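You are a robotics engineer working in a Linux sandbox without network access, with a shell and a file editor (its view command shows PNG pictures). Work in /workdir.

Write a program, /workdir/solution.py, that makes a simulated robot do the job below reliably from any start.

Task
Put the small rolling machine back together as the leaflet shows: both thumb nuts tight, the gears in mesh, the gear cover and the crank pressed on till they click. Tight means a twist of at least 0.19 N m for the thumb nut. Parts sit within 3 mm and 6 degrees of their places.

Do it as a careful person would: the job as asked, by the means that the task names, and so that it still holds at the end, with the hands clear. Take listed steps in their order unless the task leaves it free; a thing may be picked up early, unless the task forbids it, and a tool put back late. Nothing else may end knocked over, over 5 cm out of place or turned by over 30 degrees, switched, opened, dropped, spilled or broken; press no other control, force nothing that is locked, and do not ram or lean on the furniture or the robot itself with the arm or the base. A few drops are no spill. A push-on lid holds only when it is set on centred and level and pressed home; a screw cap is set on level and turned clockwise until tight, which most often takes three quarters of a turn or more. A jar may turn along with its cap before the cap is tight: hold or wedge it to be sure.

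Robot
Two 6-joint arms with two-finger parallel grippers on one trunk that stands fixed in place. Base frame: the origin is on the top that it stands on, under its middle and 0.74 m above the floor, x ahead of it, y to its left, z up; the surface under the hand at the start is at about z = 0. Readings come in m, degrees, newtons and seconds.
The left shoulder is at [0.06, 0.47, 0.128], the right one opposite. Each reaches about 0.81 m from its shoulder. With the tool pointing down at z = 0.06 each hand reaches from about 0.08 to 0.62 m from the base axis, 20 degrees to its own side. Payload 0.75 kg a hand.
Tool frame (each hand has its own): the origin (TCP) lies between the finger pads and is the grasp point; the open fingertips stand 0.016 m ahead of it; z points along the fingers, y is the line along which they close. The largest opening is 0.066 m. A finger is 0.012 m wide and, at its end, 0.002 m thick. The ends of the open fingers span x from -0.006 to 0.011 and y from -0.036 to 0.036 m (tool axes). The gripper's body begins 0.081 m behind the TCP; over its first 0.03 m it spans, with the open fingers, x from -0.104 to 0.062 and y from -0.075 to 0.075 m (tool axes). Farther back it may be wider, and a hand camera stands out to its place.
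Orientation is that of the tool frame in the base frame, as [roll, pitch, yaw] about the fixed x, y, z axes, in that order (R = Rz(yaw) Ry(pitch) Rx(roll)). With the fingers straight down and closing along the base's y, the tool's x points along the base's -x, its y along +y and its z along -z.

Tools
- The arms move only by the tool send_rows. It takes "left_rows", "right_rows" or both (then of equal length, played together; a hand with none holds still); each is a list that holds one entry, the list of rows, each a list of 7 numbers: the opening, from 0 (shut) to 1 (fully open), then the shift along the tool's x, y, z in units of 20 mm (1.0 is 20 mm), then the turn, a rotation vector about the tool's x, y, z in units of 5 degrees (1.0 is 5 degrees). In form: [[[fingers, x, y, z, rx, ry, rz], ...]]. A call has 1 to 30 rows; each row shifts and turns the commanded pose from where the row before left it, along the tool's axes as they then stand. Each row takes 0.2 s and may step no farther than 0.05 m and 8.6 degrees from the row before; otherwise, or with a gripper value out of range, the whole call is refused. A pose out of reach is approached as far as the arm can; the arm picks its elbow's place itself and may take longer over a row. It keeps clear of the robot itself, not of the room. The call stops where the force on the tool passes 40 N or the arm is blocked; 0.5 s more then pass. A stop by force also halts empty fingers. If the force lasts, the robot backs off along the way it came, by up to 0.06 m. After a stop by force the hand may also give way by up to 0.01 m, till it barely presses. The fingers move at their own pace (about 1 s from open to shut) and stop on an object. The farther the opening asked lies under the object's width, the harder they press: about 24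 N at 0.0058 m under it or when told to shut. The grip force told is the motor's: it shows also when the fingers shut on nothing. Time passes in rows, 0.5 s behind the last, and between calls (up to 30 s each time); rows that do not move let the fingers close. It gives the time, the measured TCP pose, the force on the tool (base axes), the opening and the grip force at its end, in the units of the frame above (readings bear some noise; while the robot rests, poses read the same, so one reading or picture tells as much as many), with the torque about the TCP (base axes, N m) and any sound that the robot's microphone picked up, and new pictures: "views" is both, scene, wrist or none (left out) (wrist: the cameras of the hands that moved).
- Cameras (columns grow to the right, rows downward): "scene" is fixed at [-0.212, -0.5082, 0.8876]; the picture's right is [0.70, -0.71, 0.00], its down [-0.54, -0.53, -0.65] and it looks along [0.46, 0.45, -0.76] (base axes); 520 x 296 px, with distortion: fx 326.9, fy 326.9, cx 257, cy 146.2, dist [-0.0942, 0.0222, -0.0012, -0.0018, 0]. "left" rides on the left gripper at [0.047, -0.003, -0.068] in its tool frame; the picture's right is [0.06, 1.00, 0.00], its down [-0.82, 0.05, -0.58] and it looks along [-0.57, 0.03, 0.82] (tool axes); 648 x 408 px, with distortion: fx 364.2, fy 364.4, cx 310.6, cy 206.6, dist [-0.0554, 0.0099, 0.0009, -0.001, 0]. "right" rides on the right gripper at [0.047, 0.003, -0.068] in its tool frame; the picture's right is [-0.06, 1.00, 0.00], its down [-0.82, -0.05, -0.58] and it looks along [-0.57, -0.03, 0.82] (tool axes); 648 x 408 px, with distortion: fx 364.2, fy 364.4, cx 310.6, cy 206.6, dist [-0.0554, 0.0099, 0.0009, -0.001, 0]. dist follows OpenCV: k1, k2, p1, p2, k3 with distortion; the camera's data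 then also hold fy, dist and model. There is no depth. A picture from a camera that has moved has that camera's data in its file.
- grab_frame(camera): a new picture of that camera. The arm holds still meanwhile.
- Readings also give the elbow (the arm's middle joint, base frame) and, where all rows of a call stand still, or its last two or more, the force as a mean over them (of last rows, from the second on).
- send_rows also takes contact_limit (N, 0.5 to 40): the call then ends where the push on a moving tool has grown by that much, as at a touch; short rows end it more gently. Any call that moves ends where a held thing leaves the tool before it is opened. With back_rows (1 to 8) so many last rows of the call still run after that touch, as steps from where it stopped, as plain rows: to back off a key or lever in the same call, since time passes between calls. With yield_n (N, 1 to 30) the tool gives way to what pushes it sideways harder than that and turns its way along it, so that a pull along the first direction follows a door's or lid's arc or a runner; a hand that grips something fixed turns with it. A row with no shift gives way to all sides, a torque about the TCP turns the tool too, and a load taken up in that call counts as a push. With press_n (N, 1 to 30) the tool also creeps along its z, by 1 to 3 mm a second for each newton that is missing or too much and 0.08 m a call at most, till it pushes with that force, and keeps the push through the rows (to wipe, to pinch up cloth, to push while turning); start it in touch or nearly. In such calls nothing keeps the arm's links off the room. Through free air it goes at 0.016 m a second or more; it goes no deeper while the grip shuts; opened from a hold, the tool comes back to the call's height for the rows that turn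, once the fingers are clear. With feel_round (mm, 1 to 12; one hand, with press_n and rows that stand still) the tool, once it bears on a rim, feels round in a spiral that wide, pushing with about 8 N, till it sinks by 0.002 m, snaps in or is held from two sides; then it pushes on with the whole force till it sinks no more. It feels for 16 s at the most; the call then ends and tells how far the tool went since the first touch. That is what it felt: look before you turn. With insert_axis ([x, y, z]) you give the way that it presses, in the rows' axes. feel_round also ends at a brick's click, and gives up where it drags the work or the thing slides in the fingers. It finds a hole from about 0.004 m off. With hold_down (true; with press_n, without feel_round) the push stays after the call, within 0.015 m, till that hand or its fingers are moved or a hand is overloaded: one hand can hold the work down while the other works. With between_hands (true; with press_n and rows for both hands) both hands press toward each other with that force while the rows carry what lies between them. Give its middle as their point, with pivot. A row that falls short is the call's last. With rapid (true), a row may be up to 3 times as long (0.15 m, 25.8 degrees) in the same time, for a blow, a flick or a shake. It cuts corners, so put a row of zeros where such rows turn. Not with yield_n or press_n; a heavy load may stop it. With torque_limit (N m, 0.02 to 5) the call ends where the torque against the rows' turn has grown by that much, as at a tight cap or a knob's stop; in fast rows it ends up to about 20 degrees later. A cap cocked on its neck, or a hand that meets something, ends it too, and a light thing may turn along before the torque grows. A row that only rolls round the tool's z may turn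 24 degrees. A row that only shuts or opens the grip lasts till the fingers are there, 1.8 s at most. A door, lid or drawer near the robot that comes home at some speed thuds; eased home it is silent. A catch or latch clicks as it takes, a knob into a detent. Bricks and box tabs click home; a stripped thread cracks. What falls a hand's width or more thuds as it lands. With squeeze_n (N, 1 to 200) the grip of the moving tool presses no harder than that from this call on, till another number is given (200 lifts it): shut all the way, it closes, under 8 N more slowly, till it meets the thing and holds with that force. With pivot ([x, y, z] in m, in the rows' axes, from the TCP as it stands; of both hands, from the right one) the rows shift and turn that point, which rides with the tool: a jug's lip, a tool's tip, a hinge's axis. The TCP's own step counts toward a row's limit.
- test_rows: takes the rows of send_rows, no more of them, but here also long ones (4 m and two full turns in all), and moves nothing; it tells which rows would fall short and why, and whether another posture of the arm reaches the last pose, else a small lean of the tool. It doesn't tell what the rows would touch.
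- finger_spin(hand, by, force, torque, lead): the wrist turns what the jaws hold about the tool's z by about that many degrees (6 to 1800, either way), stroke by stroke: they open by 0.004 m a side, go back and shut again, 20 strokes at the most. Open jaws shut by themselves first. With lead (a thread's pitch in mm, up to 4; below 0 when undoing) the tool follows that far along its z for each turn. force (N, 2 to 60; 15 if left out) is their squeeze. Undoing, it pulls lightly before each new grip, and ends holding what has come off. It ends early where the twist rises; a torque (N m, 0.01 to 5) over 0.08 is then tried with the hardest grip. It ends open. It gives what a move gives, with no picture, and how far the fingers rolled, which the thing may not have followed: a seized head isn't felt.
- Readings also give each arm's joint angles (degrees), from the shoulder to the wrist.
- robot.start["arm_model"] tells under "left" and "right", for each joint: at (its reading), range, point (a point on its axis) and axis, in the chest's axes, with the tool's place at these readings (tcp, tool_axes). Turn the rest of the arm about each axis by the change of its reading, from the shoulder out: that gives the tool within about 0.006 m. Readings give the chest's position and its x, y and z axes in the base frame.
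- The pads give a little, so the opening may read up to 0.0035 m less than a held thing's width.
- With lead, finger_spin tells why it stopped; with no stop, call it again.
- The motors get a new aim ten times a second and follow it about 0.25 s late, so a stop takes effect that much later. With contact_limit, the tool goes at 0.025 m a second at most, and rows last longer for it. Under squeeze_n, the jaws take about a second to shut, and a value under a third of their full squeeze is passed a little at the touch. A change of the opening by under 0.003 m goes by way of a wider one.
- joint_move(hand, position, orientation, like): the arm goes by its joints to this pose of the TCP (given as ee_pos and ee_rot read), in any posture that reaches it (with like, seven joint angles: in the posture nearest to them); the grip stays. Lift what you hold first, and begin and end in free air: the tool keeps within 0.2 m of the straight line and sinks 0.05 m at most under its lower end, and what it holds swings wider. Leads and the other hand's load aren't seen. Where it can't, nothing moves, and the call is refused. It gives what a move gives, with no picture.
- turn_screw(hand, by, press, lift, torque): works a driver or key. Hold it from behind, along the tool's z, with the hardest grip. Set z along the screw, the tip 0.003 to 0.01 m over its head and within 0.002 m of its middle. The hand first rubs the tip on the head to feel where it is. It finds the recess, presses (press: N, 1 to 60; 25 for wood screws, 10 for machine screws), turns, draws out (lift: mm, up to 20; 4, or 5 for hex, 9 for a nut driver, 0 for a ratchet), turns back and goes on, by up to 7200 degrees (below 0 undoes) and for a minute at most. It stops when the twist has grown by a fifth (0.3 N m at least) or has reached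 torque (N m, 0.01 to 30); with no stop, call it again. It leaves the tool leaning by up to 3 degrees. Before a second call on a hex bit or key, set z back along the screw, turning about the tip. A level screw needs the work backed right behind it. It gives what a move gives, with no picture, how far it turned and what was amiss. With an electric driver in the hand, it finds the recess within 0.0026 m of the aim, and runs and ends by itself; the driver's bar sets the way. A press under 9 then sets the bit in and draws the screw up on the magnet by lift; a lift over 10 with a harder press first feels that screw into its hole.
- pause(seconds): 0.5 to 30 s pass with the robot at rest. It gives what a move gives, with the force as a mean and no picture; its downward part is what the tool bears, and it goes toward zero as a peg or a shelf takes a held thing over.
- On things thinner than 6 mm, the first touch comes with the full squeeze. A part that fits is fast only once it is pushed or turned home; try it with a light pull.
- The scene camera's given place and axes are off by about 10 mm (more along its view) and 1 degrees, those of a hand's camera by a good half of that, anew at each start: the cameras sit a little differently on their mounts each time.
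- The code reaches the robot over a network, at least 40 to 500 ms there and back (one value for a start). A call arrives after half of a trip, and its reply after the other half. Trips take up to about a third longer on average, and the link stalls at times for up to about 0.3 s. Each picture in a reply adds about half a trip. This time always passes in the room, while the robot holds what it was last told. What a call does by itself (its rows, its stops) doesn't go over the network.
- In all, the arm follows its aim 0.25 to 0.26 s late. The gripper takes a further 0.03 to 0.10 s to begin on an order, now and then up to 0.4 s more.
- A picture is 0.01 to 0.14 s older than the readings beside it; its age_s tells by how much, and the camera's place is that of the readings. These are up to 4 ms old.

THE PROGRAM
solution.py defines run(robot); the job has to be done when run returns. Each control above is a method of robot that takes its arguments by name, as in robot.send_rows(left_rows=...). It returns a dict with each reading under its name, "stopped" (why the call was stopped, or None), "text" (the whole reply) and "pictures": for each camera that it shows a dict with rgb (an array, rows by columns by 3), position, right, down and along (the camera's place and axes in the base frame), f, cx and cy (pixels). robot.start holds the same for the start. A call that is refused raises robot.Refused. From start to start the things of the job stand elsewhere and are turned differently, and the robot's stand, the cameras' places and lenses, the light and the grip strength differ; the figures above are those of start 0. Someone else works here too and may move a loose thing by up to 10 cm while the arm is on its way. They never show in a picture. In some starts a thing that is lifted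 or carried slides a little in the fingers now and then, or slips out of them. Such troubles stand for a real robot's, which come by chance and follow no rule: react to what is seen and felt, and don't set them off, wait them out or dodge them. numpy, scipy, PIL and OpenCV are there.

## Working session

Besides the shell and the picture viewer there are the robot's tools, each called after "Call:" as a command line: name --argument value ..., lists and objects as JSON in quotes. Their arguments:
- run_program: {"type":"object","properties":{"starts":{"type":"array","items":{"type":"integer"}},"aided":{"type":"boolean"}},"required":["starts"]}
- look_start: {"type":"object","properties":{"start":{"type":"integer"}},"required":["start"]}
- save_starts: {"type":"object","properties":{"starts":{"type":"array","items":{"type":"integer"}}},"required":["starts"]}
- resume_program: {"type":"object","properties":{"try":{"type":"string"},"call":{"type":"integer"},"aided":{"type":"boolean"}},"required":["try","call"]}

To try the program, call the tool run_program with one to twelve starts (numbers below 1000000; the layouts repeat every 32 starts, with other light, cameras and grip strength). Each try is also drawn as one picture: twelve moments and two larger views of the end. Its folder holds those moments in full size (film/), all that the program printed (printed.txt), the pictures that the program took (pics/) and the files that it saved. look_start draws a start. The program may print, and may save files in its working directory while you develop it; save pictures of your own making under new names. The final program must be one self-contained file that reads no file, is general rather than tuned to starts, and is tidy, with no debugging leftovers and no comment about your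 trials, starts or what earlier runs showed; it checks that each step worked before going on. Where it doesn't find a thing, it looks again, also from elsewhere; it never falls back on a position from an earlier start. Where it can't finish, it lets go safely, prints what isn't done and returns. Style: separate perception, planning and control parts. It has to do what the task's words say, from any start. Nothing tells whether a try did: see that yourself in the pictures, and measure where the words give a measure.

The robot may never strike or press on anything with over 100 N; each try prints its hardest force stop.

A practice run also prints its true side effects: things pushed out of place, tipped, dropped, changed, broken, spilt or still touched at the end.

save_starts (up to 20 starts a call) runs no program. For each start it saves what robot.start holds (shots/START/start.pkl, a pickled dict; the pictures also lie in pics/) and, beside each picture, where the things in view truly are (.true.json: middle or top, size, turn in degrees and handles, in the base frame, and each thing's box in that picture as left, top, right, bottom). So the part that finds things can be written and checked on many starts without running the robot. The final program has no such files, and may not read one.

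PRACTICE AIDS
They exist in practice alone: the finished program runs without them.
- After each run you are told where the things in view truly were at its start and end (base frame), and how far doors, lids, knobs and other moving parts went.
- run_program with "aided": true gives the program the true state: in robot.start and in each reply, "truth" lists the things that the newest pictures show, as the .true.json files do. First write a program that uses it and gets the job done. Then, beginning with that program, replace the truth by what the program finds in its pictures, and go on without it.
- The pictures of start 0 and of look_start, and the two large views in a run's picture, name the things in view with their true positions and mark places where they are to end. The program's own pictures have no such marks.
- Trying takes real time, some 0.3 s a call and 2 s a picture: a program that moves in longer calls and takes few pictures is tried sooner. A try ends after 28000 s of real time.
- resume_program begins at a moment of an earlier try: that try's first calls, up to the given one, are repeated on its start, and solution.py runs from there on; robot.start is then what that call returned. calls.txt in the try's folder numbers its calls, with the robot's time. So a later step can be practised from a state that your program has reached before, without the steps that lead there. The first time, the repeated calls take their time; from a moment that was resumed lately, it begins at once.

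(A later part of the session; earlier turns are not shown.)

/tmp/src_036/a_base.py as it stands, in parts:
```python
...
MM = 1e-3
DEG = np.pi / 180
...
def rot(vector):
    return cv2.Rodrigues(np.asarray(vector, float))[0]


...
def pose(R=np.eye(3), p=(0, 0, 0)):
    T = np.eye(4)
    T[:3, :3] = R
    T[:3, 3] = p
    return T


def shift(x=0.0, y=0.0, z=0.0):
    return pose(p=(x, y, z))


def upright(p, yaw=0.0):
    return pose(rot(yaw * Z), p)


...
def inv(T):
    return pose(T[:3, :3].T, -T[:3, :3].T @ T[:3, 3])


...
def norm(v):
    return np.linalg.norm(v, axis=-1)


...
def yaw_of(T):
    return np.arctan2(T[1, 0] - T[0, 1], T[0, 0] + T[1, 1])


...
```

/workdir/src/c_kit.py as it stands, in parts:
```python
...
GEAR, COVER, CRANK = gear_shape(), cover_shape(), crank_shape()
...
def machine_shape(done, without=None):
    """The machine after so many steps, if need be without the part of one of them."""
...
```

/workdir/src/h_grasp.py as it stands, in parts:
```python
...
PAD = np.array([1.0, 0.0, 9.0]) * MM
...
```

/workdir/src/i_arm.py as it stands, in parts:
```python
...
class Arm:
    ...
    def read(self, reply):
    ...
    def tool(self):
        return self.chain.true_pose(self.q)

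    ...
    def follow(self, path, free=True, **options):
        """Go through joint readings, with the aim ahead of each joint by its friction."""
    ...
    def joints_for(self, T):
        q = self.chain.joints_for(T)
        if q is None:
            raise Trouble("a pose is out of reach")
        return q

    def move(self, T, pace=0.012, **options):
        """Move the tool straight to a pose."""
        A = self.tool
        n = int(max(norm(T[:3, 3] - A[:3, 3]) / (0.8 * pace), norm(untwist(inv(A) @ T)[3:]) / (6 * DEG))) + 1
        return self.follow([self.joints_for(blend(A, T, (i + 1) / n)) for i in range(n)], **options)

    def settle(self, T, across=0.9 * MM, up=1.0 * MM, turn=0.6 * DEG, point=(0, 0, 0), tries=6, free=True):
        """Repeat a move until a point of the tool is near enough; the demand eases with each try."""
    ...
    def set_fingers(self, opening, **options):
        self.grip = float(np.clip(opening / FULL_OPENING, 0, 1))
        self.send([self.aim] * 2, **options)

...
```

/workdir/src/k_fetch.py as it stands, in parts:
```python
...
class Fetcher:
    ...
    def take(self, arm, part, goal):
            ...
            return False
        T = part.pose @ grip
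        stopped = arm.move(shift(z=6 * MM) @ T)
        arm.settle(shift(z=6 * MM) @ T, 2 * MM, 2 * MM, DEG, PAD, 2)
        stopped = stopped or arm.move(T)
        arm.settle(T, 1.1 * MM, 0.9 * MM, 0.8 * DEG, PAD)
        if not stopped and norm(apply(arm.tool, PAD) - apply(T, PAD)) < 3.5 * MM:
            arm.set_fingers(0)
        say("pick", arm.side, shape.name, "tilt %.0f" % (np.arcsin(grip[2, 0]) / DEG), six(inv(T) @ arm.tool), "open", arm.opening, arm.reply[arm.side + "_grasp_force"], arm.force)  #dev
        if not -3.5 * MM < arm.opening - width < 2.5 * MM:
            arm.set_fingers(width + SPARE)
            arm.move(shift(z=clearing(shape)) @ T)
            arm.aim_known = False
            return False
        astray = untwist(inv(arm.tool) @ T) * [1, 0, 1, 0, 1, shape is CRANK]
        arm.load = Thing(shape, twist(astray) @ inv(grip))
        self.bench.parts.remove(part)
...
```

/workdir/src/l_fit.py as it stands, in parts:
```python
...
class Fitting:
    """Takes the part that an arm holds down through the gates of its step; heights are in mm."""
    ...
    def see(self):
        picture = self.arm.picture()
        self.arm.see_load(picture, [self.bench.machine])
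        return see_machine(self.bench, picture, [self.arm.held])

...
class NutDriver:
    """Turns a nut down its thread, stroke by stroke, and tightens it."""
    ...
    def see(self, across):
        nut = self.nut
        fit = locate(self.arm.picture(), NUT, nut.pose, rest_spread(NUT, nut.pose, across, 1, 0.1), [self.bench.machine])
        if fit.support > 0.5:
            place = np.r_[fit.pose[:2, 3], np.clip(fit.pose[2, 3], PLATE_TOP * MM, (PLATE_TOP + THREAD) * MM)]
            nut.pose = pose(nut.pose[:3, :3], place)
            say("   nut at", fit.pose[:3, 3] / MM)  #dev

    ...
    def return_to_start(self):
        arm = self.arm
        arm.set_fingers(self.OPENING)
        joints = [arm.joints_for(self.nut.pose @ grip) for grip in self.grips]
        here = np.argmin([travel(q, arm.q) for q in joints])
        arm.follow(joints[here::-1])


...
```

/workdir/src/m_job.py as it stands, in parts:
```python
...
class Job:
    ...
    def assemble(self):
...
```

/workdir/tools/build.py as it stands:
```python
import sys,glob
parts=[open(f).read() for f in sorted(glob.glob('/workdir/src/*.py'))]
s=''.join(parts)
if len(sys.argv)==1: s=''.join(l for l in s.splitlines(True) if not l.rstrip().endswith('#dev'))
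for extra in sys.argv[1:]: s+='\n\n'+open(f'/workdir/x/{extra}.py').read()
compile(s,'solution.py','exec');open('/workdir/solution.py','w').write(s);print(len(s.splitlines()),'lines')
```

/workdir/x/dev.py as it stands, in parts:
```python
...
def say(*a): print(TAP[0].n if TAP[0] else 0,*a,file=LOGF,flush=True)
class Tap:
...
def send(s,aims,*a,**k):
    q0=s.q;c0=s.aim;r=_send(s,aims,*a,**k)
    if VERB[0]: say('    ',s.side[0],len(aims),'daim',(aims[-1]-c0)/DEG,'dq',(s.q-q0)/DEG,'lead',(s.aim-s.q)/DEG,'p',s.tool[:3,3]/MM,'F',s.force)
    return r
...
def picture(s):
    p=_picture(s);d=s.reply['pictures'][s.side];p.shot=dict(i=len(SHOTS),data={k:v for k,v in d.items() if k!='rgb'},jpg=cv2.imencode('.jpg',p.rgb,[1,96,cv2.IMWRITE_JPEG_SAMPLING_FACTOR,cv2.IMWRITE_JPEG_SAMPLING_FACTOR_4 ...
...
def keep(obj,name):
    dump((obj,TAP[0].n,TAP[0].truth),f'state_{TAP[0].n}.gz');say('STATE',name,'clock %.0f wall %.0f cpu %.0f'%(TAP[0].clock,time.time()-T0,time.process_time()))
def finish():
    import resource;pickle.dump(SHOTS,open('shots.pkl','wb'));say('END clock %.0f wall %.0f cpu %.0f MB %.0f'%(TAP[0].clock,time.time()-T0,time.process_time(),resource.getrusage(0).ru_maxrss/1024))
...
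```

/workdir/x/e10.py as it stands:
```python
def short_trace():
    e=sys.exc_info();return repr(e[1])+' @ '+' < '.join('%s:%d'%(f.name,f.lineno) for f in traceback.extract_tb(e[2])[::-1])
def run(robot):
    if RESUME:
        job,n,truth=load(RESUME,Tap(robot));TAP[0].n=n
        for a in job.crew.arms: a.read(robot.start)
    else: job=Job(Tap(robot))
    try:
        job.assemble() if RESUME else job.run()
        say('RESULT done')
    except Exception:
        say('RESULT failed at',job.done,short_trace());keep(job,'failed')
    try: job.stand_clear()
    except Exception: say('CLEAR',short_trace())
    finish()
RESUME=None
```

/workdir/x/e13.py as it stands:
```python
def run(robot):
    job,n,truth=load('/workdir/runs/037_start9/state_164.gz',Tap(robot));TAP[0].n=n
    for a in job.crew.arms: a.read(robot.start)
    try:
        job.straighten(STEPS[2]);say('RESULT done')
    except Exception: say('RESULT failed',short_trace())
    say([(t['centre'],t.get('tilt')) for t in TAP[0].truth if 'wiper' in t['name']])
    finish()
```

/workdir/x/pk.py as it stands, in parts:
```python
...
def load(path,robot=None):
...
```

```bash
cd /workdir; awk '$1>=625 && $1<=700' runs/040_start36/log.txt | grep -v "loc \|trk " | cut -c1-230; echo; awk '$1>=480 && $1<=620' runs/040_start32/log.txt | grep "stroke\|nut at" | cut -c1-200 | head -60
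```

```text
630   stroke 315 None [-0.07  0.02  0.07] [-0.3 -1.1 -0.4] 0.0241
634    nut at [188.27 109.4  144.62]
639   stroke 315 None [-0.08  0.01  0.06] [-0.1 -0.9 -0.1] 0.0238
643    nut at [187.89 110.16 143.62]
648   stroke 315 None [-0.12  0.03  0.06] [-2.2  1.  -0.2] 0.0227
652    nut at [187.16 111.68 142.9 ]
657   stroke 315 None [-0.08  0.1   0.05] [-1.4  1.6  0.6] 0.0234
661    nut at [186.94 112.07 141.66]
667    # send_rows stopped in row 13 (left hand): the torque grew by the amount asked; the commanded pose is now the measured one
667   stroke 313 stopped in row 13 (left hand): the torque grew by the amount asked; the commanded pose is now the measured one [-0.03 -0.05 -0.13] [ 0.   0.  -0.4] 0.0231
671    nut at [186.95 112.41 140.57]
677   stroke 58 None [-0.05  0.01  0.16] [-1.9 -2.   1.9] 0.0224
680    nut at [186.58 114.43 141.3 ]
684    # send_rows stopped in row 14 (left hand): the held thing left the tool; the commanded pose is now the measured one
684   stroke 94 stopped in row 14 (left hand): the held thing left the tool; the commanded pose is now the measured one [-0.02 -0.01 -0.03] [ 0.3  0.2 -0.6] 0.0
687    nut at [186.06 109.85 140.46]
692    # send_rows stopped in row 3 (left hand): the torque grew by the amount asked; the commanded pose is now the measured one
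692   stroke 3 stopped in row 3 (left hand): the torque grew by the amount asked; the commanded pose is now the measured one [-0.05 -0.04 -0.11] [0.1 0.1 0.6] 0.0238
695    nut at [186.04 109.26 141.63]
700   stroke 58 None [-0.05 -0.01  0.16] [-2.2 -0.4  0.5] 0.0224

489 stroke plans ['2.7', 'inf'] (10, np.float64(8.999999999999972))
492    nut at [152.43 228.72 147.24]
494    nut at [153.08 228.64 147.15]
498   stroke 135 None [0.11 0.22 0.09] [ 0.8 -2.8 -0.5] 0.023
501    nut at [154.13 228.33 146.72]
505   stroke 135 None [0.1  0.06 0.05] [ 0.2 -2.4  1.2] 0.0232
508    nut at [155.81 228.37 146.17]
512   stroke 135 None [0.23 0.14 0.09] [ 1.1 -1.9  0.9] 0.0238
515    nut at [156.1  228.22 146.09]
518   stroke 135 None [0.04 0.07 0.08] [-0.2 -2.4 -2.3] 0.0238
521    nut at [156.38 228.49 145.5 ]
524   stroke 135 None [-0.03  0.12  0.02] [ 1.2 -4.8 -3.5] 0.023
527    nut at [156.94 228.43 145.03]
531   stroke 135 None [0.21 0.15 0.07] [ 0.5 -2.7  0.2] 0.0232
534    nut at [157.91 228.32 144.51]
539   stroke 135 None [-0.15 -0.01  0.05] [ 0.8 -0.5 -1.6] 0.0238
542    nut at [157.85 228.6  144.69]
544   stroke 135 None [0.11 0.12 0.12] [ 0.6 -3.7  0. ] 0.0238
547    nut at [157.81 228.44 144.26]
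550   stroke 135 None [0.02 0.13 0.07] [ 0.5 -2.3  0.7] 0.023
553    nut at [158.03 228.56 143.83]
556   stroke 135 None [0.16 0.13 0.1 ] [ 1.1 -2.   0. ] 0.0235
559    nut at [157.93 228.8  143.31]
561   stroke 135 None [-0.08 -0.15  0.07] [-0.3 -1.4  0. ] 0.0238
564    nut at [157.64 228.67 143.43]
566   stroke 135 None [0.11 0.17 0.09] [-0.2 -2.1  0. ] 0.0235
569    nut at [157.19 228.73 143.79]
571   stroke 135 None [0.17 0.16 0.1 ] [ 2.1 -3.4  1.4] 0.0227
574    nut at [158.07 228.72 142.37]
577   stroke 135 None [-0.02  0.    0.04] [ 0.7 -3.2 -0.5] 0.0235
580    nut at [158.19 228.69 141.99]
582   stroke 135 None [0.04 0.09 0.06] [-0.8 -1.6  0.7] 0.024
585    nut at [158.4  228.98 141.31]
587   stroke 135 None [0.03 0.13 0.06] [ 0.7 -2.6 -0.6] 0.0235
590    nut at [158.19 228.81 140.84]
593   stroke 49 stopped in row 8 (left hand): the torque grew by the amount asked; the commanded pose is now the measured one [ 0.04  0.05 -0.22] [0.6 0.5 2.2] 0.0227
596    nut at [158.41 228.8  140.69]
602   stroke 19 stopped in row 9 (left hand): the torque grew by the amount asked; the commanded pose is now the measured one [-0.02  0.11 -0.13] [0.5 1.6 2.7] 0.023
```

```bash
cd /workdir; cat runs/040_start44/printed.txt | head -20; sed -n 728,738p runs/040_start44/calls.txt | cut -c1-300; cat > /tmp/a.py <<'E'
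exec(open('/workdir/tools/ld.py').read())
for r in ('44','46','43'):
    S=pickle.load(open(f'runs/040_start{r}/shots.pkl','rb'))
    for s in S[-8:]:
        print(r,s['n'],[t for t in s['truth'] if t['name'] in('gear cover',)])
E
python /tmp/a.py | cut -c1-420; grep -h -A3 "heard: snap" runs/040*/log.txt | grep "seat\|heard" | cut -c1-150
```

```text
728 1256.1 s send_rows
729 1257.3 s send_rows
730 1258.3 s send_rows
731 1260.0 s send_rows
732 1261.0 s send_rows
733 1262.2 s send_rows
734 1264.1 s send_rows
735 1265.3 s send_rows
736 1267.7 s send_rows
737 1268.5 s send_rows
738 1269.7 s send_rows
44 737 [{'name': 'gear cover', 'centre': [0.086, 0.311, 0.155], 'size': [0.068, 0.042, 0.026], 'yaw': -28.0, 'tilt': 0, 'foot_top_z': [0.142, 0.168]}]
44 740 [{'name': 'gear cover', 'centre': [0.086, 0.311, 0.155], 'size': [0.068, 0.042, 0.026], 'yaw': -28.0, 'tilt': 0, 'foot_top_z': [0.142, 0.168]}]
44 743 [{'name': 'gear cover', 'centre': [0.086, 0.311, 0.155], 'size': [0.068, 0.042, 0.026], 'yaw': -28.0, 'tilt': 0, 'foot_top_z': [0.142, 0.168]}]
44 748 [{'name': 'gear cover', 'centre': [0.086, 0.311, 0.155], 'size': [0.068, 0.042, 0.026], 'yaw': -28.0, 'tilt': 0, 'foot_top_z': [0.142, 0.168]}]
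44 750 [{'name': 'gear cover', 'centre': [0.086, 0.311, 0.155], 'size': [0.068, 0.042, 0.026], 'yaw': -28.0, 'tilt': 0, 'foot_top_z': [0.142, 0.168]}]
44 763 [{'name': 'gear cover', 'centre': [0.086, 0.311, 0.155], 'size': [0.068, 0.042, 0.026], 'yaw': -29.0, 'tilt': 0, 'foot_top_z': [0.142, 0.168]}]
44 766 [{'name': 'gear cover', 'centre': [0.086, 0.311, 0.155], 'size': [0.068, 0.042, 0.026], 'yaw': -29.0, 'tilt': 0, 'foot_top_z': [0.142, 0.168]}]
44 769 [{'name': 'gear cover', 'centre': [0.086, 0.311, 0.155], 'size': [0.068, 0.042, 0.026], 'yaw': -29.0, 'tilt': 0, 'foot_top_z': [0.142, 0.168]}]
46 879 [{'name': 'gear cover', 'centre': [0.258, 0.06, 0.155], 'size': [0.068, 0.042, 0.026], 'yaw': 38.0, 'tilt': 0, 'foot_top_z': [0.142, 0.168]}]
46 883 [{'name': 'gear cover', 'centre': [0.258, 0.06, 0.155], 'size': [0.068, 0.042, 0.026], 'yaw': 38.0, 'tilt': 0, 'foot_top_z': [0.142, 0.168]}]
46 886 [{'name': 'gear cover', 'centre': [0.258, 0.06, 0.155], 'size': [0.068, 0.042, 0.026], 'yaw': 38.0, 'tilt': 0, 'foot_top_z': [0.142, 0.168]}]
46 893 [{'name': 'gear cover', 'centre': [0.258, 0.06, 0.155], 'size': [0.068, 0.042, 0.026], 'yaw': 38.0, 'tilt': 0, 'foot_top_z': [0.142, 0.168]}]
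46 895 [{'name': 'gear cover', 'centre': [0.258, 0.06, 0.155], 'size': [0.068, 0.042, 0.026], 'yaw': 38.0, 'tilt': 0, 'foot_top_z': [0.142, 0.168]}]
46 908 [{'name': 'gear cover', 'centre': [0.258, 0.06, 0.155], 'size': [0.068, 0.042, 0.026], 'yaw': 38.0, 'tilt': 0, 'foot_top_z': [0.142, 0.168]}]
46 911 [{'name': 'gear cover', 'centre': [0.258, 0.06, 0.155], 'size': [0.068, 0.042, 0.026], 'yaw': 38.0, 'tilt': 0, 'foot_top_z': [0.142, 0.168]}]
46 914 [{'name': 'gear cover', 'centre': [0.258, 0.06, 0.155], 'size': [0.068, 0.042, 0.026], 'yaw': 38.0, 'tilt': 0, 'foot_top_z': [0.142, 0.168]}]
43 734 [{'name': 'gear cover', 'centre': [0.387, 0.194, 0.155], 'size': [0.068, 0.042, 0.026], 'yaw': -153.0, 'tilt': 0, 'foot_top_z': [0.142, 0.168]}]
43 737 [{'name': 'gear cover', 'centre': [0.387, 0.194, 0.155], 'size': [0.068, 0.042, 0.026], 'yaw': -153.0, 'tilt': 0, 'foot_top_z': [0.142, 0.168]}]
43 740 [{'name': 'gear cover', 'centre': [0.387, 0.194, 0.155], 'size': [0.068, 0.042, 0.026], 'yaw': -153.0, 'tilt': 0, 'foot_top_z': [0.142, 0.168]}]
43 746 [{'name': 'gear cover', 'centre': [0.387, 0.194, 0.155], 'size': [0.068, 0.042, 0.026], 'yaw': -153.0, 'tilt': 0, 'foot_top_z': [0.142, 0.168]}]
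43 748 [{'name': 'gear cover', 'centre': [0.387, 0.194, 0.155], 'size': [0.068, 0.042, 0.026], 'yaw': -153.0, 'tilt': 0, 'foot_top_z': [0.142, 0.168]}]
43 760 [{'name': 'gear cover', 'centre': [0.387, 0.194, 0.155], 'size': [0.068, 0.042, 0.026], 'yaw': -153.0, 'tilt': 0, 'foot_top_z': [0.142, 0.168]}]
43 763 [{'name': 'gear cover', 'centre': [0.387, 0.194, 0.155], 'size': [0.068, 0.042, 0.026], 'yaw': -153.0, 'tilt': 0, 'foot_top_z': [0.142, 0.168]}]
43 766 [{'name': 'gear cover', 'centre': [0.387, 0.194, 0.155], 'size': [0.068, 0.042, 0.026], 'yaw': -153.0, 'tilt': 0, 'foot_top_z': [0.142, 0.168]}]
816    # send_rows heard: snap
816    seat 3 [  0.39   0.11 141.59   0.06  -0.1    0.15] [-1.3  1.7 11.8]
850    # send_rows heard: snap
850    seat 3 [ -0.12  -1.17 170.08  -0.45   0.46  -0.03] [ 0.6  2.6 13.3]
819    # send_rows heard: snap
819    seat 3 [ -0.68   0.38 141.24   0.09   0.23  -0.53] [-0.3 -1.1  8.4]
846    # send_rows heard: snap
846    seat 3 [  0.11  -0.52 170.24  -0.42  -0.07  -0.07] [-0.7  0.3 11.5]
744    # send_rows heard: snap
744    seat 3 [  0.38  -0.19 142.96   0.04   0.03   0.01] [-1.1  2.9  8.6]
773    # send_rows heard: snap
773    seat 3 [ -0.52  -0.36 168.06   0.27   0.19  -0.01] [-0.6  0.8  5.4]
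768    # send_rows heard: snap
768    seat 6 [  1.83   0.05 142.06  -0.11  -0.95   0.16] [2.1 3.7 6.3]
795    # send_rows heard: snap
795    seat 3 [  1.21   0.33 166.84  -0.04  -0.38  -0.11] [-0.4  1.5 -2.3]
728    # send_rows heard: snap
728    seat 3 [  0.09  -0.31 141.58   0.04   0.     0.09] [-0.2  0.2  8.6]
754    # send_rows heard: snap
754    seat 3 [  0.73   0.35 168.67   0.51   0.11   0.01] [ 1.  -1.2  7.2]
731    # send_rows heard: snap
731    seat 3 [ -0.74  -0.14 141.79   0.    -0.06   0.02] [ 0.9  2.2 12.2]
733    # send_rows heard: pop
757    # send_rows heard: snap
757    seat 3 [  1.9   -0.85 165.35   0.5    0.02   0.16] [ 0.1 -0.1  5.3]
873    # send_rows heard: snap
873    seat 6 [  1.29   0.24 142.62   0.26  -0.71  -0.06] [1.5 2.7 2. ]
875    # send_rows heard: pop
902    # send_rows heard: snap
902    seat 3 [ -0.89  -0.34 168.9   -0.21   0.07  -0.08] [ 1.5 -1.6  7.7]
```

```bash
cd /workdir; awk '$1>=590 && $1<=745' runs/040_start36/log.txt | grep "stroke\|nut at\|STATE" | cut -c1-230 | sed 's/the commanded pose is now the measured one//' | tail -22; for f in runs/039*/log.txt runs/040*/log.txt; do echo $f; awk '/ stroke [0-9]/{a=b;b=$0} /STATE step 1[01] /{if(b){print a;print b};a="";b=""}' $f | sed 's/: the torque grew by the amount asked; the commanded pose is now the measured one//' | cut -c1-150; done
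```

```text
630   stroke 315 None [-0.07  0.02  0.07] [-0.3 -1.1 -0.4] 0.0241
634    nut at [188.27 109.4  144.62]
639   stroke 315 None [-0.08  0.01  0.06] [-0.1 -0.9 -0.1] 0.0238
643    nut at [187.89 110.16 143.62]
648   stroke 315 None [-0.12  0.03  0.06] [-2.2  1.  -0.2] 0.0227
652    nut at [187.16 111.68 142.9 ]
657   stroke 315 None [-0.08  0.1   0.05] [-1.4  1.6  0.6] 0.0234
661    nut at [186.94 112.07 141.66]
667   stroke 313 stopped in row 13 (left hand): the torque grew by the amount asked;  [-0.03 -0.05 -0.13] [ 0.   0.  -0.4] 0.0231
671    nut at [186.95 112.41 140.57]
677   stroke 58 None [-0.05  0.01  0.16] [-1.9 -2.   1.9] 0.0224
680    nut at [186.58 114.43 141.3 ]
684   stroke 94 stopped in row 14 (left hand): the held thing left the tool;  [-0.02 -0.01 -0.03] [ 0.3  0.2 -0.6] 0.0
687    nut at [186.06 109.85 140.46]
692   stroke 3 stopped in row 3 (left hand): the torque grew by the amount asked;  [-0.05 -0.04 -0.11] [0.1 0.1 0.6] 0.0238
695    nut at [186.04 109.26 141.63]
700   stroke 58 None [-0.05 -0.01  0.16] [-2.2 -0.4  0.5] 0.0224
703    nut at [185.89 110.31 141.27]
706   stroke 3 stopped in row 3 (left hand): the torque grew by the amount asked;  [-0.05 -0.01 -0.11] [ 0.5 -2.2 -0.5] 0.0231
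709    nut at [185.91 110.47 141.4 ]
711   stroke 36 stopped in row 16 (left hand): the torque grew by the amount asked;  [ 0.04  0.02 -0.06] [-0.1 -0.7  0.7] 0.0231
714 STATE step 11 brass gear clock 1233 wall 1091 cpu 45
runs/039_start9/log.txt
runs/040_start32/log.txt
593   stroke 49 stopped in row 8 (left hand) [ 0.04  0.05 -0.22] [0.6 0.5 2.2] 0.0227
602   stroke 19 stopped in row 9 (left hand) [-0.02  0.11 -0.13] [0.5 1.6 2.7] 0.023
697   stroke 310 stopped in row 12 (left hand) [ 0.    0.13 -0.24] [-0.5 -0.1  0. ] 0.024
707   stroke 13 stopped in row 7 (left hand) [-0.01  0.01 -0.13] [-0.4 -0.3  0.8] 0.023
runs/040_start36/log.txt
561   stroke 7 stopped in row 3 (left hand) [-0.09  0.01 -0.12] [-0.1  0.1 -1.4] 0.0231
568   stroke 10 stopped in row 5 (left hand) [-0.08 -0.08 -0.07] [-1.4  0.1  1. ] 0.0231
706   stroke 3 stopped in row 3 (left hand) [-0.05 -0.01 -0.11] [ 0.5 -2.2 -0.5] 0.0231
711   stroke 36 stopped in row 16 (left hand) [ 0.04  0.02 -0.06] [-0.1 -0.7  0.7] 0.0231
runs/040_start40/log.txt
479   stroke 144 stopped in row 20 (left hand) [ 0.01  0.05 -0.19] [-0.2  1.2  0.3] 0.0227
488   stroke 12 stopped in row 6 (left hand) [ 0.08  0.05 -0.05] [ 0.6 -1.1 -0.4] 0.0231
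598   stroke 40 stopped in row 6 (left hand) [ 0.02  0.01 -0.13] [0.8 0.2 1.5] 0.0238
607   stroke 38 stopped in row 17 (left hand) [-0.06  0.05 -0.06] [ 0.5 -0.8  0.5] 0.0231
runs/040_start42/log.txt
548   stroke 221 stopped in row 30 (right hand) [-0.06  0.07 -0.18] [0.1 0.2 1.6] 0.0227
558   stroke 12 stopped in row 6 (right hand) [-0.04 -0.09 -0.16] [0.1 0.1 0. ] 0.0227
660   stroke 308 stopped in row 12 (left hand) [-0.08  0.09 -0.19] [-0.5  0.3  0.4] 0.0227
670   stroke 4 stopped in row 3 (left hand) [-0.05  0.12 -0.26] [ 1.1  0.  -1.6] 0.0238
runs/040_start43/log.txt
463   stroke 241 stopped in row 3 (left hand) [-0.03  0.02 -0.19] [-1.3  1.4  2.7] 0.0235
472   stroke 17 stopped in row 9 (left hand) [-0.07  0.   -0.23] [-0.4  1.3 -2.4] 0.023
590   stroke 270 stopped in row 7 (left hand) [ 0.    0.05 -0.25] [0.4 0.4 1.1] 0.0227
600   stroke 22 stopped in row 10 (left hand) [ 0.06  0.04 -0.21] [0.8 0.4 1.3] 0.0227
runs/040_start44/log.txt
505   stroke 307 stopped in row 12 (left hand) [ 0.01 -0.04 -0.11] [-0.4  0.5  0.2] 0.023
513   stroke 20 stopped in row 9 (left hand) [-0.11 -0.09 -0.08] [ 0.2 -1.3 -0.8] 0.0227
629   stroke 122 stopped in row 17 (left hand) [ 0.13  0.09 -0.15] [ 1.2 -0.2  0. ] 0.0227
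636   stroke 24 stopped in row 11 (left hand) [-0.05 -0.05 -0.13] [ 0.2 -1.2 -0.4] 0.0227
runs/040_start45/log.txt
runs/040_start46/log.txt
650   stroke 94 stopped in row 14 (left hand) [ 0.19  0.08 -0.17] [1.5 0.  2.6] 0.0228
659   stroke 44 stopped in row 19 (left hand) [ 0.09  0.04 -0.14] [0.3 0.2 0.9] 0.023
756   stroke 304 stopped in row 12 (left hand) [-0.12  0.1  -0.16] [-0.1  1.4  0.9] 0.0237
765   stroke 7 stopped in row 4 (left hand) [ 0.11  0.19 -0.17] [ 1.  -1.8  3.5] 0.0228
```

```bash
cd /workdir; cat > /tmp/a.py <<'E'
exec(open('/workdir/tools/ld.py').read())
for r,a,b in (('36',650,725),('32',585,715),('42',540,680),('43',455,610)):
    S=pickle.load(open(f'runs/040_start{r}/shots.pkl','rb'))
    for s in S:
        if a<=s['n']<=b: print(r,s['n'],[(t['name'][:5],t['centre'],t['yaw']) for t in s['truth'] if t['name'] in('thumb nut','end housing','side plate') and (t['centre'][2]>.1 or 'hous' in t['name'])])
print([t for t in S[100]['truth'] if 'nut' in t['name']])
E
python /tmp/a.py | cut -c1-220
```

```text
36 652 [('end h', [0.235, 0.124, 0.078], 14.0), ('side ', [0.235, 0.125, 0.139], 14.0), ('thumb', [0.287, 0.137, 0.15], 162.0), ('thumb', [0.182, 0.111, 0.152], 65.0)]
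36 661 [('end h', [0.235, 0.124, 0.078], 14.0), ('side ', [0.235, 0.125, 0.139], 14.0), ('thumb', [0.287, 0.137, 0.15], 162.0), ('thumb', [0.182, 0.111, 0.151], 109.0)]
36 671 [('end h', [0.235, 0.124, 0.078], 14.0), ('side ', [0.235, 0.125, 0.139], 14.0), ('thumb', [0.287, 0.137, 0.15], 162.0), ('thumb', [0.182, 0.112, 0.15], 176.0)]
36 680 [('end h', [0.235, 0.126, 0.078], 13.0), ('side ', [0.234, 0.126, 0.139], 13.0), ('thumb', [0.287, 0.138, 0.15], 161.0), ('thumb', [0.182, 0.114, 0.15], 173.0)]
36 687 [('end h', [0.234, 0.123, 0.078], 15.0), ('side ', [0.233, 0.123, 0.139], 15.0), ('thumb', [0.286, 0.137, 0.15], 163.0), ('thumb', [0.181, 0.109, 0.15], 172.0)]
36 695 [('end h', [0.234, 0.123, 0.078], 15.0), ('side ', [0.233, 0.123, 0.139], 15.0), ('thumb', [0.286, 0.136, 0.15], 163.0), ('thumb', [0.181, 0.109, 0.15], 172.0)]
36 703 [('end h', [0.233, 0.123, 0.078], 14.0), ('side ', [0.233, 0.124, 0.139], 14.0), ('thumb', [0.286, 0.136, 0.15], 163.0), ('thumb', [0.181, 0.11, 0.15], 170.0)]
36 709 [('end h', [0.233, 0.123, 0.078], 14.0), ('side ', [0.233, 0.124, 0.139], 14.0), ('thumb', [0.286, 0.136, 0.15], 163.0), ('thumb', [0.181, 0.11, 0.15], 170.0)]
36 718 [('end h', [0.233, 0.123, 0.078], 14.0), ('side ', [0.233, 0.124, 0.139], 14.0), ('thumb', [0.286, 0.136, 0.15], 163.0), ('thumb', [0.181, 0.11, 0.15], 169.0)]
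36 721 [('end h', [0.233, 0.123, 0.078], 14.0), ('side ', [0.233, 0.124, 0.139], 14.0), ('thumb', [0.286, 0.136, 0.15], 163.0), ('thumb', [0.181, 0.11, 0.15], 169.0)]
32 585 [('end h', [0.148, 0.177, 0.078], 82.0), ('side ', [0.148, 0.176, 0.139], 82.0), ('thumb', [0.155, 0.23, 0.151], 56.0)]
32 590 [('end h', [0.148, 0.177, 0.078], 82.0), ('side ', [0.148, 0.176, 0.139], 82.0), ('thumb', [0.155, 0.23, 0.151], -77.0)]
32 596 [('end h', [0.148, 0.177, 0.078], 82.0), ('side ', [0.148, 0.176, 0.139], 82.0), ('thumb', [0.155, 0.23, 0.15], -126.0)]
32 609 [('end h', [0.148, 0.177, 0.078], 82.0), ('side ', [0.148, 0.176, 0.139], 82.0), ('thumb', [0.155, 0.23, 0.15], -132.0)]
32 612 [('end h', [0.148, 0.177, 0.078], 82.0), ('side ', [0.148, 0.176, 0.139], 82.0), ('thumb', [0.155, 0.23, 0.15], -132.0)]
32 617 [('end h', [0.148, 0.177, 0.078], 82.0), ('side ', [0.148, 0.176, 0.139], 82.0), ('thumb', [0.155, 0.23, 0.15], -132.0)]
32 619 [('end h', [0.148, 0.177, 0.078], 82.0), ('side ', [0.148, 0.176, 0.139], 82.0), ('thumb', [0.155, 0.23, 0.15], -132.0), ('thumb', [0.11, 0.127, 0.171], -64.0)]
32 633 [('end h', [0.148, 0.177, 0.078], 82.0), ('side ', [0.148, 0.176, 0.139], 82.0), ('thumb', [0.155, 0.23, 0.15], -132.0), ('thumb', [0.14, 0.124, 0.156], -68.0)]
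32 636 [('end h', [0.148, 0.177, 0.078], 82.0), ('side ', [0.148, 0.176, 0.139], 82.0), ('thumb', [0.155, 0.23, 0.15], -132.0), ('thumb', [0.14, 0.124, 0.156], -68.0)]
32 638 [('end h', [0.148, 0.177, 0.078], 82.0), ('side ', [0.148, 0.176, 0.139], 82.0), ('thumb', [0.155, 0.23, 0.15], -132.0), ('thumb', [0.14, 0.124, 0.156], -68.0)]
32 646 [('end h', [0.148, 0.177, 0.078], 82.0), ('side ', [0.148, 0.176, 0.139], 82.0), ('thumb', [0.155, 0.23, 0.15], -132.0), ('thumb', [0.14, 0.123, 0.156], -18.0)]
32 657 [('end h', [0.148, 0.177, 0.078], 82.0), ('side ', [0.148, 0.176, 0.139], 82.0), ('thumb', [0.155, 0.23, 0.15], -132.0), ('thumb', [0.14, 0.123, 0.155], 23.0)]
32 666 [('end h', [0.148, 0.177, 0.078], 82.0), ('side ', [0.148, 0.176, 0.139], 82.0), ('thumb', [0.155, 0.23, 0.15], -132.0), ('thumb', [0.14, 0.123, 0.154], 67.0)]
32 675 [('end h', [0.148, 0.177, 0.078], 82.0), ('side ', [0.148, 0.176, 0.139], 82.0), ('thumb', [0.155, 0.23, 0.15], -132.0), ('thumb', [0.14, 0.123, 0.153], 114.0)]
32 683 [('end h', [0.148, 0.177, 0.078], 82.0), ('side ', [0.148, 0.176, 0.139], 82.0), ('thumb', [0.156, 0.23, 0.15], -132.0), ('thumb', [0.14, 0.123, 0.152], 162.0)]
32 690 [('end h', [0.148, 0.177, 0.078], 82.0), ('side ', [0.148, 0.177, 0.139], 82.0), ('thumb', [0.156, 0.23, 0.15], -132.0), ('thumb', [0.14, 0.123, 0.151], -156.0)]
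32 701 [('end h', [0.148, 0.177, 0.078], 82.0), ('side ', [0.148, 0.177, 0.139], 82.0), ('thumb', [0.156, 0.23, 0.15], -132.0), ('thumb', [0.141, 0.123, 0.15], -103.0)]
32 714 [('end h', [0.148, 0.177, 0.078], 82.0), ('side ', [0.148, 0.177, 0.139], 82.0), ('thumb', [0.156, 0.23, 0.15], -132.0), ('thumb', [0.141, 0.123, 0.15], -110.0)]
42 545 [('end h', [0.194, 0.012, 0.078], -95.0), ('side ', [0.194, 0.013, 0.139], -94.0), ('thumb', [0.19, -0.042, 0.151], 158.0)]
42 552 [('end h', [0.194, 0.012, 0.078], -95.0), ('side ', [0.194, 0.013, 0.139], -94.0), ('thumb', [0.19, -0.042, 0.15], -57.0)]
42 566 [('end h', [0.194, 0.012, 0.078], -95.0), ('side ', [0.195, 0.013, 0.139], -94.0), ('thumb', [0.19, -0.042, 0.15], -63.0)]
42 569 [('end h', [0.194, 0.012, 0.078], -95.0), ('side ', [0.195, 0.013, 0.139], -94.0), ('thumb', [0.19, -0.042, 0.15], -63.0)]
42 577 [('end h', [0.194, 0.012, 0.078], -95.0), ('side ', [0.195, 0.013, 0.139], -94.0), ('thumb', [0.19, -0.042, 0.15], -63.0)]
42 579 [('end h', [0.194, 0.012, 0.078], -95.0), ('side ', [0.195, 0.013, 0.139], -94.0), ('thumb', [0.194, 0.068, 0.174], -7.0), ('thumb', [0.19, -0.042, 0.15], -63.0)]
42 593 [('end h', [0.194, 0.012, 0.078], -95.0), ('side ', [0.195, 0.013, 0.139], -95.0), ('thumb', [0.199, 0.067, 0.156], -8.0), ('thumb', [0.19, -0.041, 0.15], -63.0)]
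42 596 [('end h', [0.194, 0.012, 0.078], -95.0), ('side ', [0.195, 0.013, 0.139], -95.0), ('thumb', [0.199, 0.067, 0.156], -8.0), ('thumb', [0.19, -0.041, 0.15], -63.0)]
42 598 [('end h', [0.194, 0.012, 0.078], -95.0), ('side ', [0.195, 0.013, 0.139], -95.0), ('thumb', [0.199, 0.067, 0.156], -8.0), ('thumb', [0.19, -0.041, 0.15], -63.0)]
42 607 [('end h', [0.194, 0.012, 0.078], -95.0), ('side ', [0.195, 0.013, 0.139], -95.0), ('thumb', [0.199, 0.066, 0.156], 36.0), ('thumb', [0.19, -0.041, 0.15], -63.0)]
42 615 [('end h', [0.194, 0.012, 0.078], -95.0), ('side ', [0.195, 0.013, 0.139], -95.0), ('thumb', [0.199, 0.066, 0.155], 82.0), ('thumb', [0.19, -0.041, 0.15], -63.0)]
42 625 [('end h', [0.195, 0.013, 0.078], -95.0), ('side ', [0.195, 0.013, 0.139], -94.0), ('thumb', [0.199, 0.066, 0.154], 129.0), ('thumb', [0.19, -0.041, 0.15], -63.0)]
42 636 [('end h', [0.195, 0.013, 0.078], -95.0), ('side ', [0.195, 0.013, 0.139], -95.0), ('thumb', [0.199, 0.067, 0.153], 173.0), ('thumb', [0.19, -0.041, 0.15], -63.0)]
42 645 [('end h', [0.195, 0.013, 0.078], -95.0), ('side ', [0.195, 0.013, 0.139], -94.0), ('thumb', [0.199, 0.067, 0.152], -142.0), ('thumb', [0.191, -0.041, 0.15], -63.0)]
42 654 [('end h', [0.198, 0.014, 0.078], -93.0), ('side ', [0.198, 0.015, 0.139], -93.0), ('thumb', [0.2, 0.068, 0.151], -95.0), ('thumb', [0.195, -0.04, 0.15], -61.0)]
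42 664 [('end h', [0.198, 0.014, 0.078], -93.0), ('side ', [0.198, 0.015, 0.139], -92.0), ('thumb', [0.2, 0.068, 0.15], -42.0), ('thumb', [0.195, -0.039, 0.15], -61.0)]
42 678 [('end h', [0.198, 0.014, 0.078], -93.0), ('side ', [0.198, 0.015, 0.139], -92.0), ('thumb', [0.2, 0.068, 0.15], -44.0), ('thumb', [0.195, -0.039, 0.15], -61.0)]
43 456 [('end h', [0.388, 0.189, 0.078], -156.0), ('side ', [0.388, 0.189, 0.139], 24.0), ('thumb', [0.338, 0.167, 0.151], -17.0)]
43 467 [('end h', [0.387, 0.189, 0.078], -157.0), ('side ', [0.387, 0.189, 0.139], 23.0), ('thumb', [0.338, 0.168, 0.15], 100.0)]
43 480 [('end h', [0.387, 0.189, 0.078], -157.0), ('side ', [0.387, 0.189, 0.139], 23.0), ('thumb', [0.338, 0.168, 0.15], 99.0)]
43 483 [('end h', [0.387, 0.189, 0.078], -157.0), ('side ', [0.387, 0.189, 0.139], 23.0), ('thumb', [0.338, 0.168, 0.15], 99.0)]
43 488 [('end h', [0.387, 0.189, 0.078], -157.0), ('side ', [0.387, 0.189, 0.139], 23.0), ('thumb', [0.338, 0.168, 0.15], 99.0)]
43 490 [('end h', [0.387, 0.189, 0.078], -157.0), ('side ', [0.387, 0.189, 0.139], 23.0), ('thumb', [0.338, 0.168, 0.15], 99.0)]
43 500 [('end h', [0.387, 0.189, 0.078], -157.0), ('side ', [0.387, 0.189, 0.139], 23.0), ('thumb', [0.338, 0.168, 0.15], 99.0)]
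43 503 [('end h', [0.387, 0.189, 0.078], -157.0), ('side ', [0.387, 0.189, 0.139], 23.0), ('thumb', [0.338, 0.168, 0.15], 99.0)]
43 511 [('end h', [0.387, 0.189, 0.078], -157.0), ('side ', [0.387, 0.189, 0.139], 23.0), ('thumb', [0.338, 0.168, 0.15], 99.0)]
43 513 [('end h', [0.387, 0.189, 0.078], -157.0), ('side ', [0.387, 0.189, 0.139], 23.0), ('thumb', [0.338, 0.168, 0.15], 99.0), ('thumb', [0.439, 0.214, 0.173], -150.0)]
43 530 [('end h', [0.387, 0.189, 0.078], -157.0), ('side ', [0.387, 0.19, 0.139], 23.0), ('thumb', [0.338, 0.168, 0.15], 99.0), ('thumb', [0.437, 0.211, 0.156], -151.0)]
43 533 [('end h', [0.387, 0.189, 0.078], -157.0), ('side ', [0.387, 0.19, 0.139], 23.0), ('thumb', [0.338, 0.168, 0.15], 99.0), ('thumb', [0.437, 0.211, 0.156], -151.0)]
43 535 [('end h', [0.387, 0.189, 0.078], -157.0), ('side ', [0.387, 0.19, 0.139], 23.0), ('thumb', [0.338, 0.168, 0.15], 99.0), ('thumb', [0.437, 0.211, 0.156], -151.0)]
43 543 [('end h', [0.387, 0.19, 0.078], -156.0), ('side ', [0.387, 0.191, 0.139], 24.0), ('thumb', [0.338, 0.168, 0.15], 100.0), ('thumb', [0.436, 0.212, 0.156], -121.0)]
43 552 [('end h', [0.388, 0.191, 0.078], -155.0), ('side ', [0.388, 0.191, 0.139], 25.0), ('thumb', [0.339, 0.169, 0.15], 100.0), ('thumb', [0.437, 0.213, 0.155], -92.0)]
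43 560 [('end h', [0.388, 0.191, 0.078], -155.0), ('side ', [0.388, 0.191, 0.139], 24.0), ('thumb', [0.339, 0.169, 0.15], 100.0), ('thumb', [0.437, 0.213, 0.154], -58.0)]
43 568 [('end h', [0.388, 0.192, 0.078], -155.0), ('side ', [0.388, 0.192, 0.139], 25.0), ('thumb', [0.339, 0.169, 0.15], 101.0), ('thumb', [0.437, 0.215, 0.153], -24.0)]
43 577 [('end h', [0.388, 0.193, 0.078], -154.0), ('side ', [0.388, 0.193, 0.139], 26.0), ('thumb', [0.339, 0.169, 0.15], 102.0), ('thumb', [0.436, 0.216, 0.152], 11.0)]
43 586 [('end h', [0.388, 0.193, 0.078], -154.0), ('side ', [0.387, 0.193, 0.139], 26.0), ('thumb', [0.339, 0.169, 0.15], 102.0), ('thumb', [0.436, 0.217, 0.151], 44.0)]
43 594 [('end h', [0.387, 0.194, 0.078], -153.0), ('side ', [0.387, 0.194, 0.139], 27.0), ('thumb', [0.339, 0.17, 0.15], 103.0), ('thumb', [0.435, 0.218, 0.15], 146.0)]
43 607 [('end h', [0.387, 0.194, 0.078], -153.0), ('side ', [0.387, 0.194, 0.139], 27.0), ('thumb', [0.339, 0.17, 0.15], 103.0), ('thumb', [0.435, 0.218, 0.15], 143.0)]
43 610 [('end h', [0.387, 0.194, 0.078], -153.0), ('side ', [0.387, 0.194, 0.139], 27.0), ('thumb', [0.339, 0.17, 0.15], 103.0), ('thumb', [0.435, 0.218, 0.15], 143.0)]
[{'name': 'thumb nut', 'centre': [0.338, 0.168, 0.15], 'size': [0.025, 0.024, 0.017], 'yaw': 99.0, 'tilt': 0, 'foot_top_z': [0.142, 0.159]}, {'name': 'thumb nut', 'centre': [0.101, -0.019, 0.033], 'size': [0.025, 0.024, 
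```

```bash
cd /workdir; ls runs/040_start36/ | grep state; grep STATE runs/040_start36/log.txt | tail -7
cat > x/e14.py <<'E'
def nutyaw(arm,nut):
    arm.picture();T=TAP[0].truth
    n=min((t for t in T if t['name']=='thumb nut'),key=lambda t:norm(np.subtract(t['centre'],nut.middle)));h=[t for t in T if t['name']=='end housing']
    return n['yaw'],h and h[0]['yaw']
def tighten(s):
    arm=s.arm;keep(JOB[0],'seated')
    for padx in (3,0,3):
        arm.set_fingers(s.OPENING)
        g0=s.grips[0];g=g0@shift(-padx*MM)
        s.see(1.5)
        arm.follow([arm.joints_for(s.nut.pose@upright((0,0,0),a*DEG)@g) for a in (8,6,4,2,0)],free=False);arm.send([arm.aim]*3)
        say('X base',padx,arm.torque,'q5',arm.q/DEG)
        arm.settle(s.nut.pose@g,.8*MM,1*MM,2*DEG,PAD*Z,4);arm.set_fingers(0);t0=arm.tool
        say('X grip',arm.opening,arm.reply[arm.side+'_grasp_force'],arm.torque,nutyaw(arm,s.nut))
        q0=arm.joints_for(s.nut.pose@g);a0=arm.aim
        for k in range(1,19):
            q=arm.joints_for(s.nut.pose@upright((0,0,0),-1.5*k*DEG)@g)
            arm.send([a0+q-q0]*3)
            say('X step',k*1.5,'turned %.1f'%(-yaw_of(arm.tool@inv(t0))/DEG),arm.torque,arm.force,arm.opening,nutyaw(arm,s.nut) if k%2==0 else '')
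        arm.set_fingers(s.OPENING);say('X open',arm.torque,nutyaw(arm,s.nut))
    # reverse twist
    s.see(1.5);arm.settle(s.nut.pose@g,.8*MM,1*MM,2*DEG,PAD*Z,4);arm.set_fingers(0);a0=arm.aim;t0=arm.tool
    for k in range(1,9):
        q=arm.joints_for(s.nut.pose@upright((0,0,0),1.5*k*DEG)@g);arm.send([a0+q-q0]*3)
        say('X back',k*1.5,'turned %.1f'%(-yaw_of(arm.tool@inv(t0))/DEG),arm.torque,nutyaw(arm,s.nut))
    arm.set_fingers(s.OPENING);s.see(1.5);arm.settle(s.nut.pose@g,.8*MM,1*MM,2*DEG,PAD*Z,4);arm.set_fingers(0);a0=arm.aim;t0=arm.tool
    for k in range(1,16):
        q=arm.joints_for(s.nut.pose@upright((0,0,0),-1.5*k*DEG)@g);arm.send([a0+q-q0]*3)
        say('X again',k*1.5,'turned %.1f'%(-yaw_of(arm.tool@inv(t0))/DEG),arm.torque,nutyaw(arm,s.nut) if k%2==0 else '')
    return True
NutDriver.tighten=tighten
_ph=Fitting.press_home
def press_home(s):
    _ph(s)
    if s.step.shape not in (COVER,CRANK): return
    arm=s.arm;say('X snapped',s.step.shape.name,arm.force,arm.torque,s.height)
    def push(d,n,word,rot_=False):
        a0=arm.aim;T=arm.tool;q0=arm.joints_for(T)
        for k in range(1,n+1):
            G=pose(p=T[:3,3])@pose(rot(np.array(d)*k*DEG))@pose(T[:3,:3]) if rot_ else pose(p=np.array(d)*k*MM)@T
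            arm.send([a0+arm.joints_for(G)-q0]*3);say('X',word,k,arm.force,arm.torque,'h %.1f'%s.height)
            if word in arm.reply['text']: return True
    def neutral(): arm.follow([arm.q],free=False);say('X neutral',arm.force,arm.torque,'h %.1f'%s.height)
    for d,n,r in (((0,0,1.),14,0),((0,1.,0),8,0),((1.,0,0),8,0),((0,0,1.),6,1),((0,1.,0),5,1)):
        neutral();say('X try',d,r)
        if push(d,n,'pop',r):
            neutral();say('X resnap',push((0,0,-1.),16,'snap'))
    neutral()
Fitting.press_home=press_home
JOB=[None]
def run(robot):
    job,n,truth=load('/workdir/runs/040_start36/state_571.gz',Tap(robot));TAP[0].n=n;JOB[0]=job
    for a in job.crew.arms: a.read(robot.start)
    try: job.assemble();say('RESULT done')
    except Exception: say('RESULT failed at',job.done,short_trace())
    finish()
E
python tools/build.py pk dev e14
```

```text
state_102.gz
state_132.gz
state_168.gz
state_200.gz
state_237.gz
state_275.gz
state_347.gz
state_380.gz
state_416.gz
state_571.gz
state_65.gz
state_714.gz
state_747.gz
state_798.gz
state_825.gz
state_852.gz
416 STATE step 9 thumb nut clock 618 wall 493 cpu 36
571 STATE step 10 thumb nut clock 928 wall 788 cpu 42
714 STATE step 11 brass gear clock 1233 wall 1091 cpu 45
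747 STATE step 12 brass gear clock 1282 wall 1131 cpu 48
798 STATE step 13 gear cover clock 1360 wall 1191 cpu 50
825 STATE step 14 crank clock 1404 wall 1228 cpu 52
852 STATE step 15 wipers clock 1444 wall 1269 cpu 54
2560 lines
```

Call:
resume_program --try "040_start36" --call 571 --aided true

```text
start 36: the program crashed; ended at 1178 s after 115 calls; force stops 0; side effects: none; picture: runs/041_start36/film.png
truly, at the start (base frame, m): end housing middle [0.235, 0.121, 0.078], turned 15.0 degrees; long roller middle [0.411, 0.357, 0.093], turned -97.0 degrees; short roller middle [0.403, 0.297, 0.085], turned -97.0 degrees; side plate middle [0.367, -0.053, 0.015], turned -90.0 degrees; blue wiper middle [0.341, 0.366, 0.066], turned -97.0 degrees; spacer tube middle [0.395, 0.238, 0.075], turned -97.0 degrees; nylon bush middle [0.218, 0.328, 0.007], turned -42.0 degrees; brass gear middle [0.297, -0.235, 0.005], turned -161.0 degrees; blue wiper middle [0.334, 0.306, 0.066], turned -97.0 degrees; spacer tube middle [0.326, 0.247, 0.075], turned -97.0 degrees; nylon bush middle [0.264, 0.03, 0.007], turned -103.0 degrees; brass gear middle [0.236, -0.02, 0.005], turned -22.0 degrees; thumb nut middle [0.123, -0.302, 0.009], turned -95.0 degrees; thumb nut middle [0.417, -0.278, 0.009], turned 151.0 degrees; gear cover middle [0.272, -0.104, 0.013], turned 145.0 degrees; crank middle [0.395, 0.078, 0.018], turned 45.0 degrees
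truly, at the end (base frame, m): end housing middle [0.234, 0.125, 0.078], turned 14.0 degrees; side plate middle [0.234, 0.125, 0.139], turned 14.0 degrees; nylon bush middle [0.247, 0.128, 0.143], turned -1.0 degrees; brass gear middle [0.297, -0.235, 0.005], turned -161.0 degrees; nylon bush middle [0.221, 0.122, 0.143], turned -44.0 degrees; brass gear middle [0.236, -0.02, 0.005], turned -22.0 degrees; thumb nut middle [0.287, 0.137, 0.15], turned 162.0 degrees; thumb nut middle [0.182, 0.112, 0.15], turned 164.0 degrees; gear cover middle [0.272, -0.104, 0.013], turned 145.0 degrees; crank middle [0.395, 0.078, 0.018], turned 45.0 degrees; clear barrel middle [0.29, -0.51, 0.056], turned -90.0 degrees; knurled head middle [0.28, -0.43, 0.011], turned -90.0 degrees; pine rest middle [0.367, -0.053, 0.006], turned -90.0 degrees; white piston middle [0.19, -0.39, 0.008], turned -90.0 degrees; seal ring middle [0.19, -0.455, 0.004], turned -90.0 degrees; pine parts block middle [0.365, 0.304, 0.02], turned -98.0 degrees
Traceback (most recent call last):
  File "solution.py", line 2558, in run
    try: job.assemble();say('RESULT done')
         ~~~~~~~~~~~~^^
  File "solution.py", line 2307, in assemble
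    self.do(step)
    ~~~~~~~^^^^^^
  File "solution.py", line 2334, in do
    NutDriver(self.crew, part).run()
    ~~~~~~~~~~~~~~~~~~~~~~~~~~~~~~^^
  File "solution.py", line 2218, in run
    if seated and self.tighten():
                  ~~~~~~~~~~~~^^
  File "solution.py", line 2515, in tighten
    arm.follow([arm.joints_for(s.nut.pose@upright((0,0,0),a*DEG)@g) for a in (8,6,4,2,0)],free=False);arm.send([arm.aim]*3)
                ~~~~~~~~~~~~~~^^^^^^^^^^^^^^^^^^^^^^^^^^^^^^^^^^^^^
  File "solution.py", line 1589, in joints_for
    raise Trouble("a pose is out of reach")
<run_path>.Trouble: a pose is out of reach

During handling of the above exception, another exception occurred:

Traceback (most recent call last):
  File "solution.py", line 2559, in run
    except Exception: say('RESULT failed at',job.done,short_trace())
                                                      ^^^^^^^^^^^
NameError: name 'short_trace' is not defined
```

```bash
cd /workdir; ls runs/041_start36/ | grep state; grep "STATE" runs/041_start36/log.txt; tail -2 runs/041_start36/calls.txt; python - <<'E'
s=open('/workdir/x/e10.py').read()
i=s.index('def run');open('/workdir/x/e10.py','w').write(s[i:]);open('/workdir/x/dev.py','a').write(s[:i])
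s=open('/workdir/x/e14.py').read()
s=s.replace("g0=s.grips[0];","g0=s.grips[1];").replace("arm=s.arm;keep(JOB[0],'seated')","arm=s.arm")
import glob,re
st=[l.split()[0] for l in open('/workdir/runs/041_start36/log.txt') if 'STATE seated' in l][0]
s=s.replace("040_start36/state_571","041_start36/state_"+st)
s=s.replace("    try: job.assemble();","""    try:
        nut=job.bench.parts[-1];d=NutDriver(job.crew,nut);d.tighten();d.return_to_start();d.arm.move(shift(z=.03)@d.arm.tool)
        job.bench.parts.remove(nut);job.done+=1;job.bench.machine.shape=machine_shape(job.done);job.assemble();""")
open('/workdir/x/e14.py','w').write(s)
E
tail -9 x/e14.py; python tools/build.py pk dev e14
```

```text
state_571.gz
state_684.gz
571 STATE step 10 thumb nut clock 0 wall 620 cpu 1
684 STATE seated clock 1176 wall 862 cpu 4
685 1176.8 s send_rows
686 1177.6 s send_rows
JOB=[None]
def run(robot):
    job,n,truth=load('/workdir/runs/041_start36/state_684.gz',Tap(robot));TAP[0].n=n;JOB[0]=job
    for a in job.crew.arms: a.read(robot.start)
    try:
        nut=job.bench.parts[-1];d=NutDriver(job.crew,nut);d.tighten();d.return_to_start();d.arm.move(shift(z=.03)@d.arm.tool)
        job.bench.parts.remove(nut);job.done+=1;job.bench.machine.shape=machine_shape(job.done);job.assemble();say('RESULT done')
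    except Exception: say('RESULT failed at',job.done,short_trace())
    finish()
2564 lines
```

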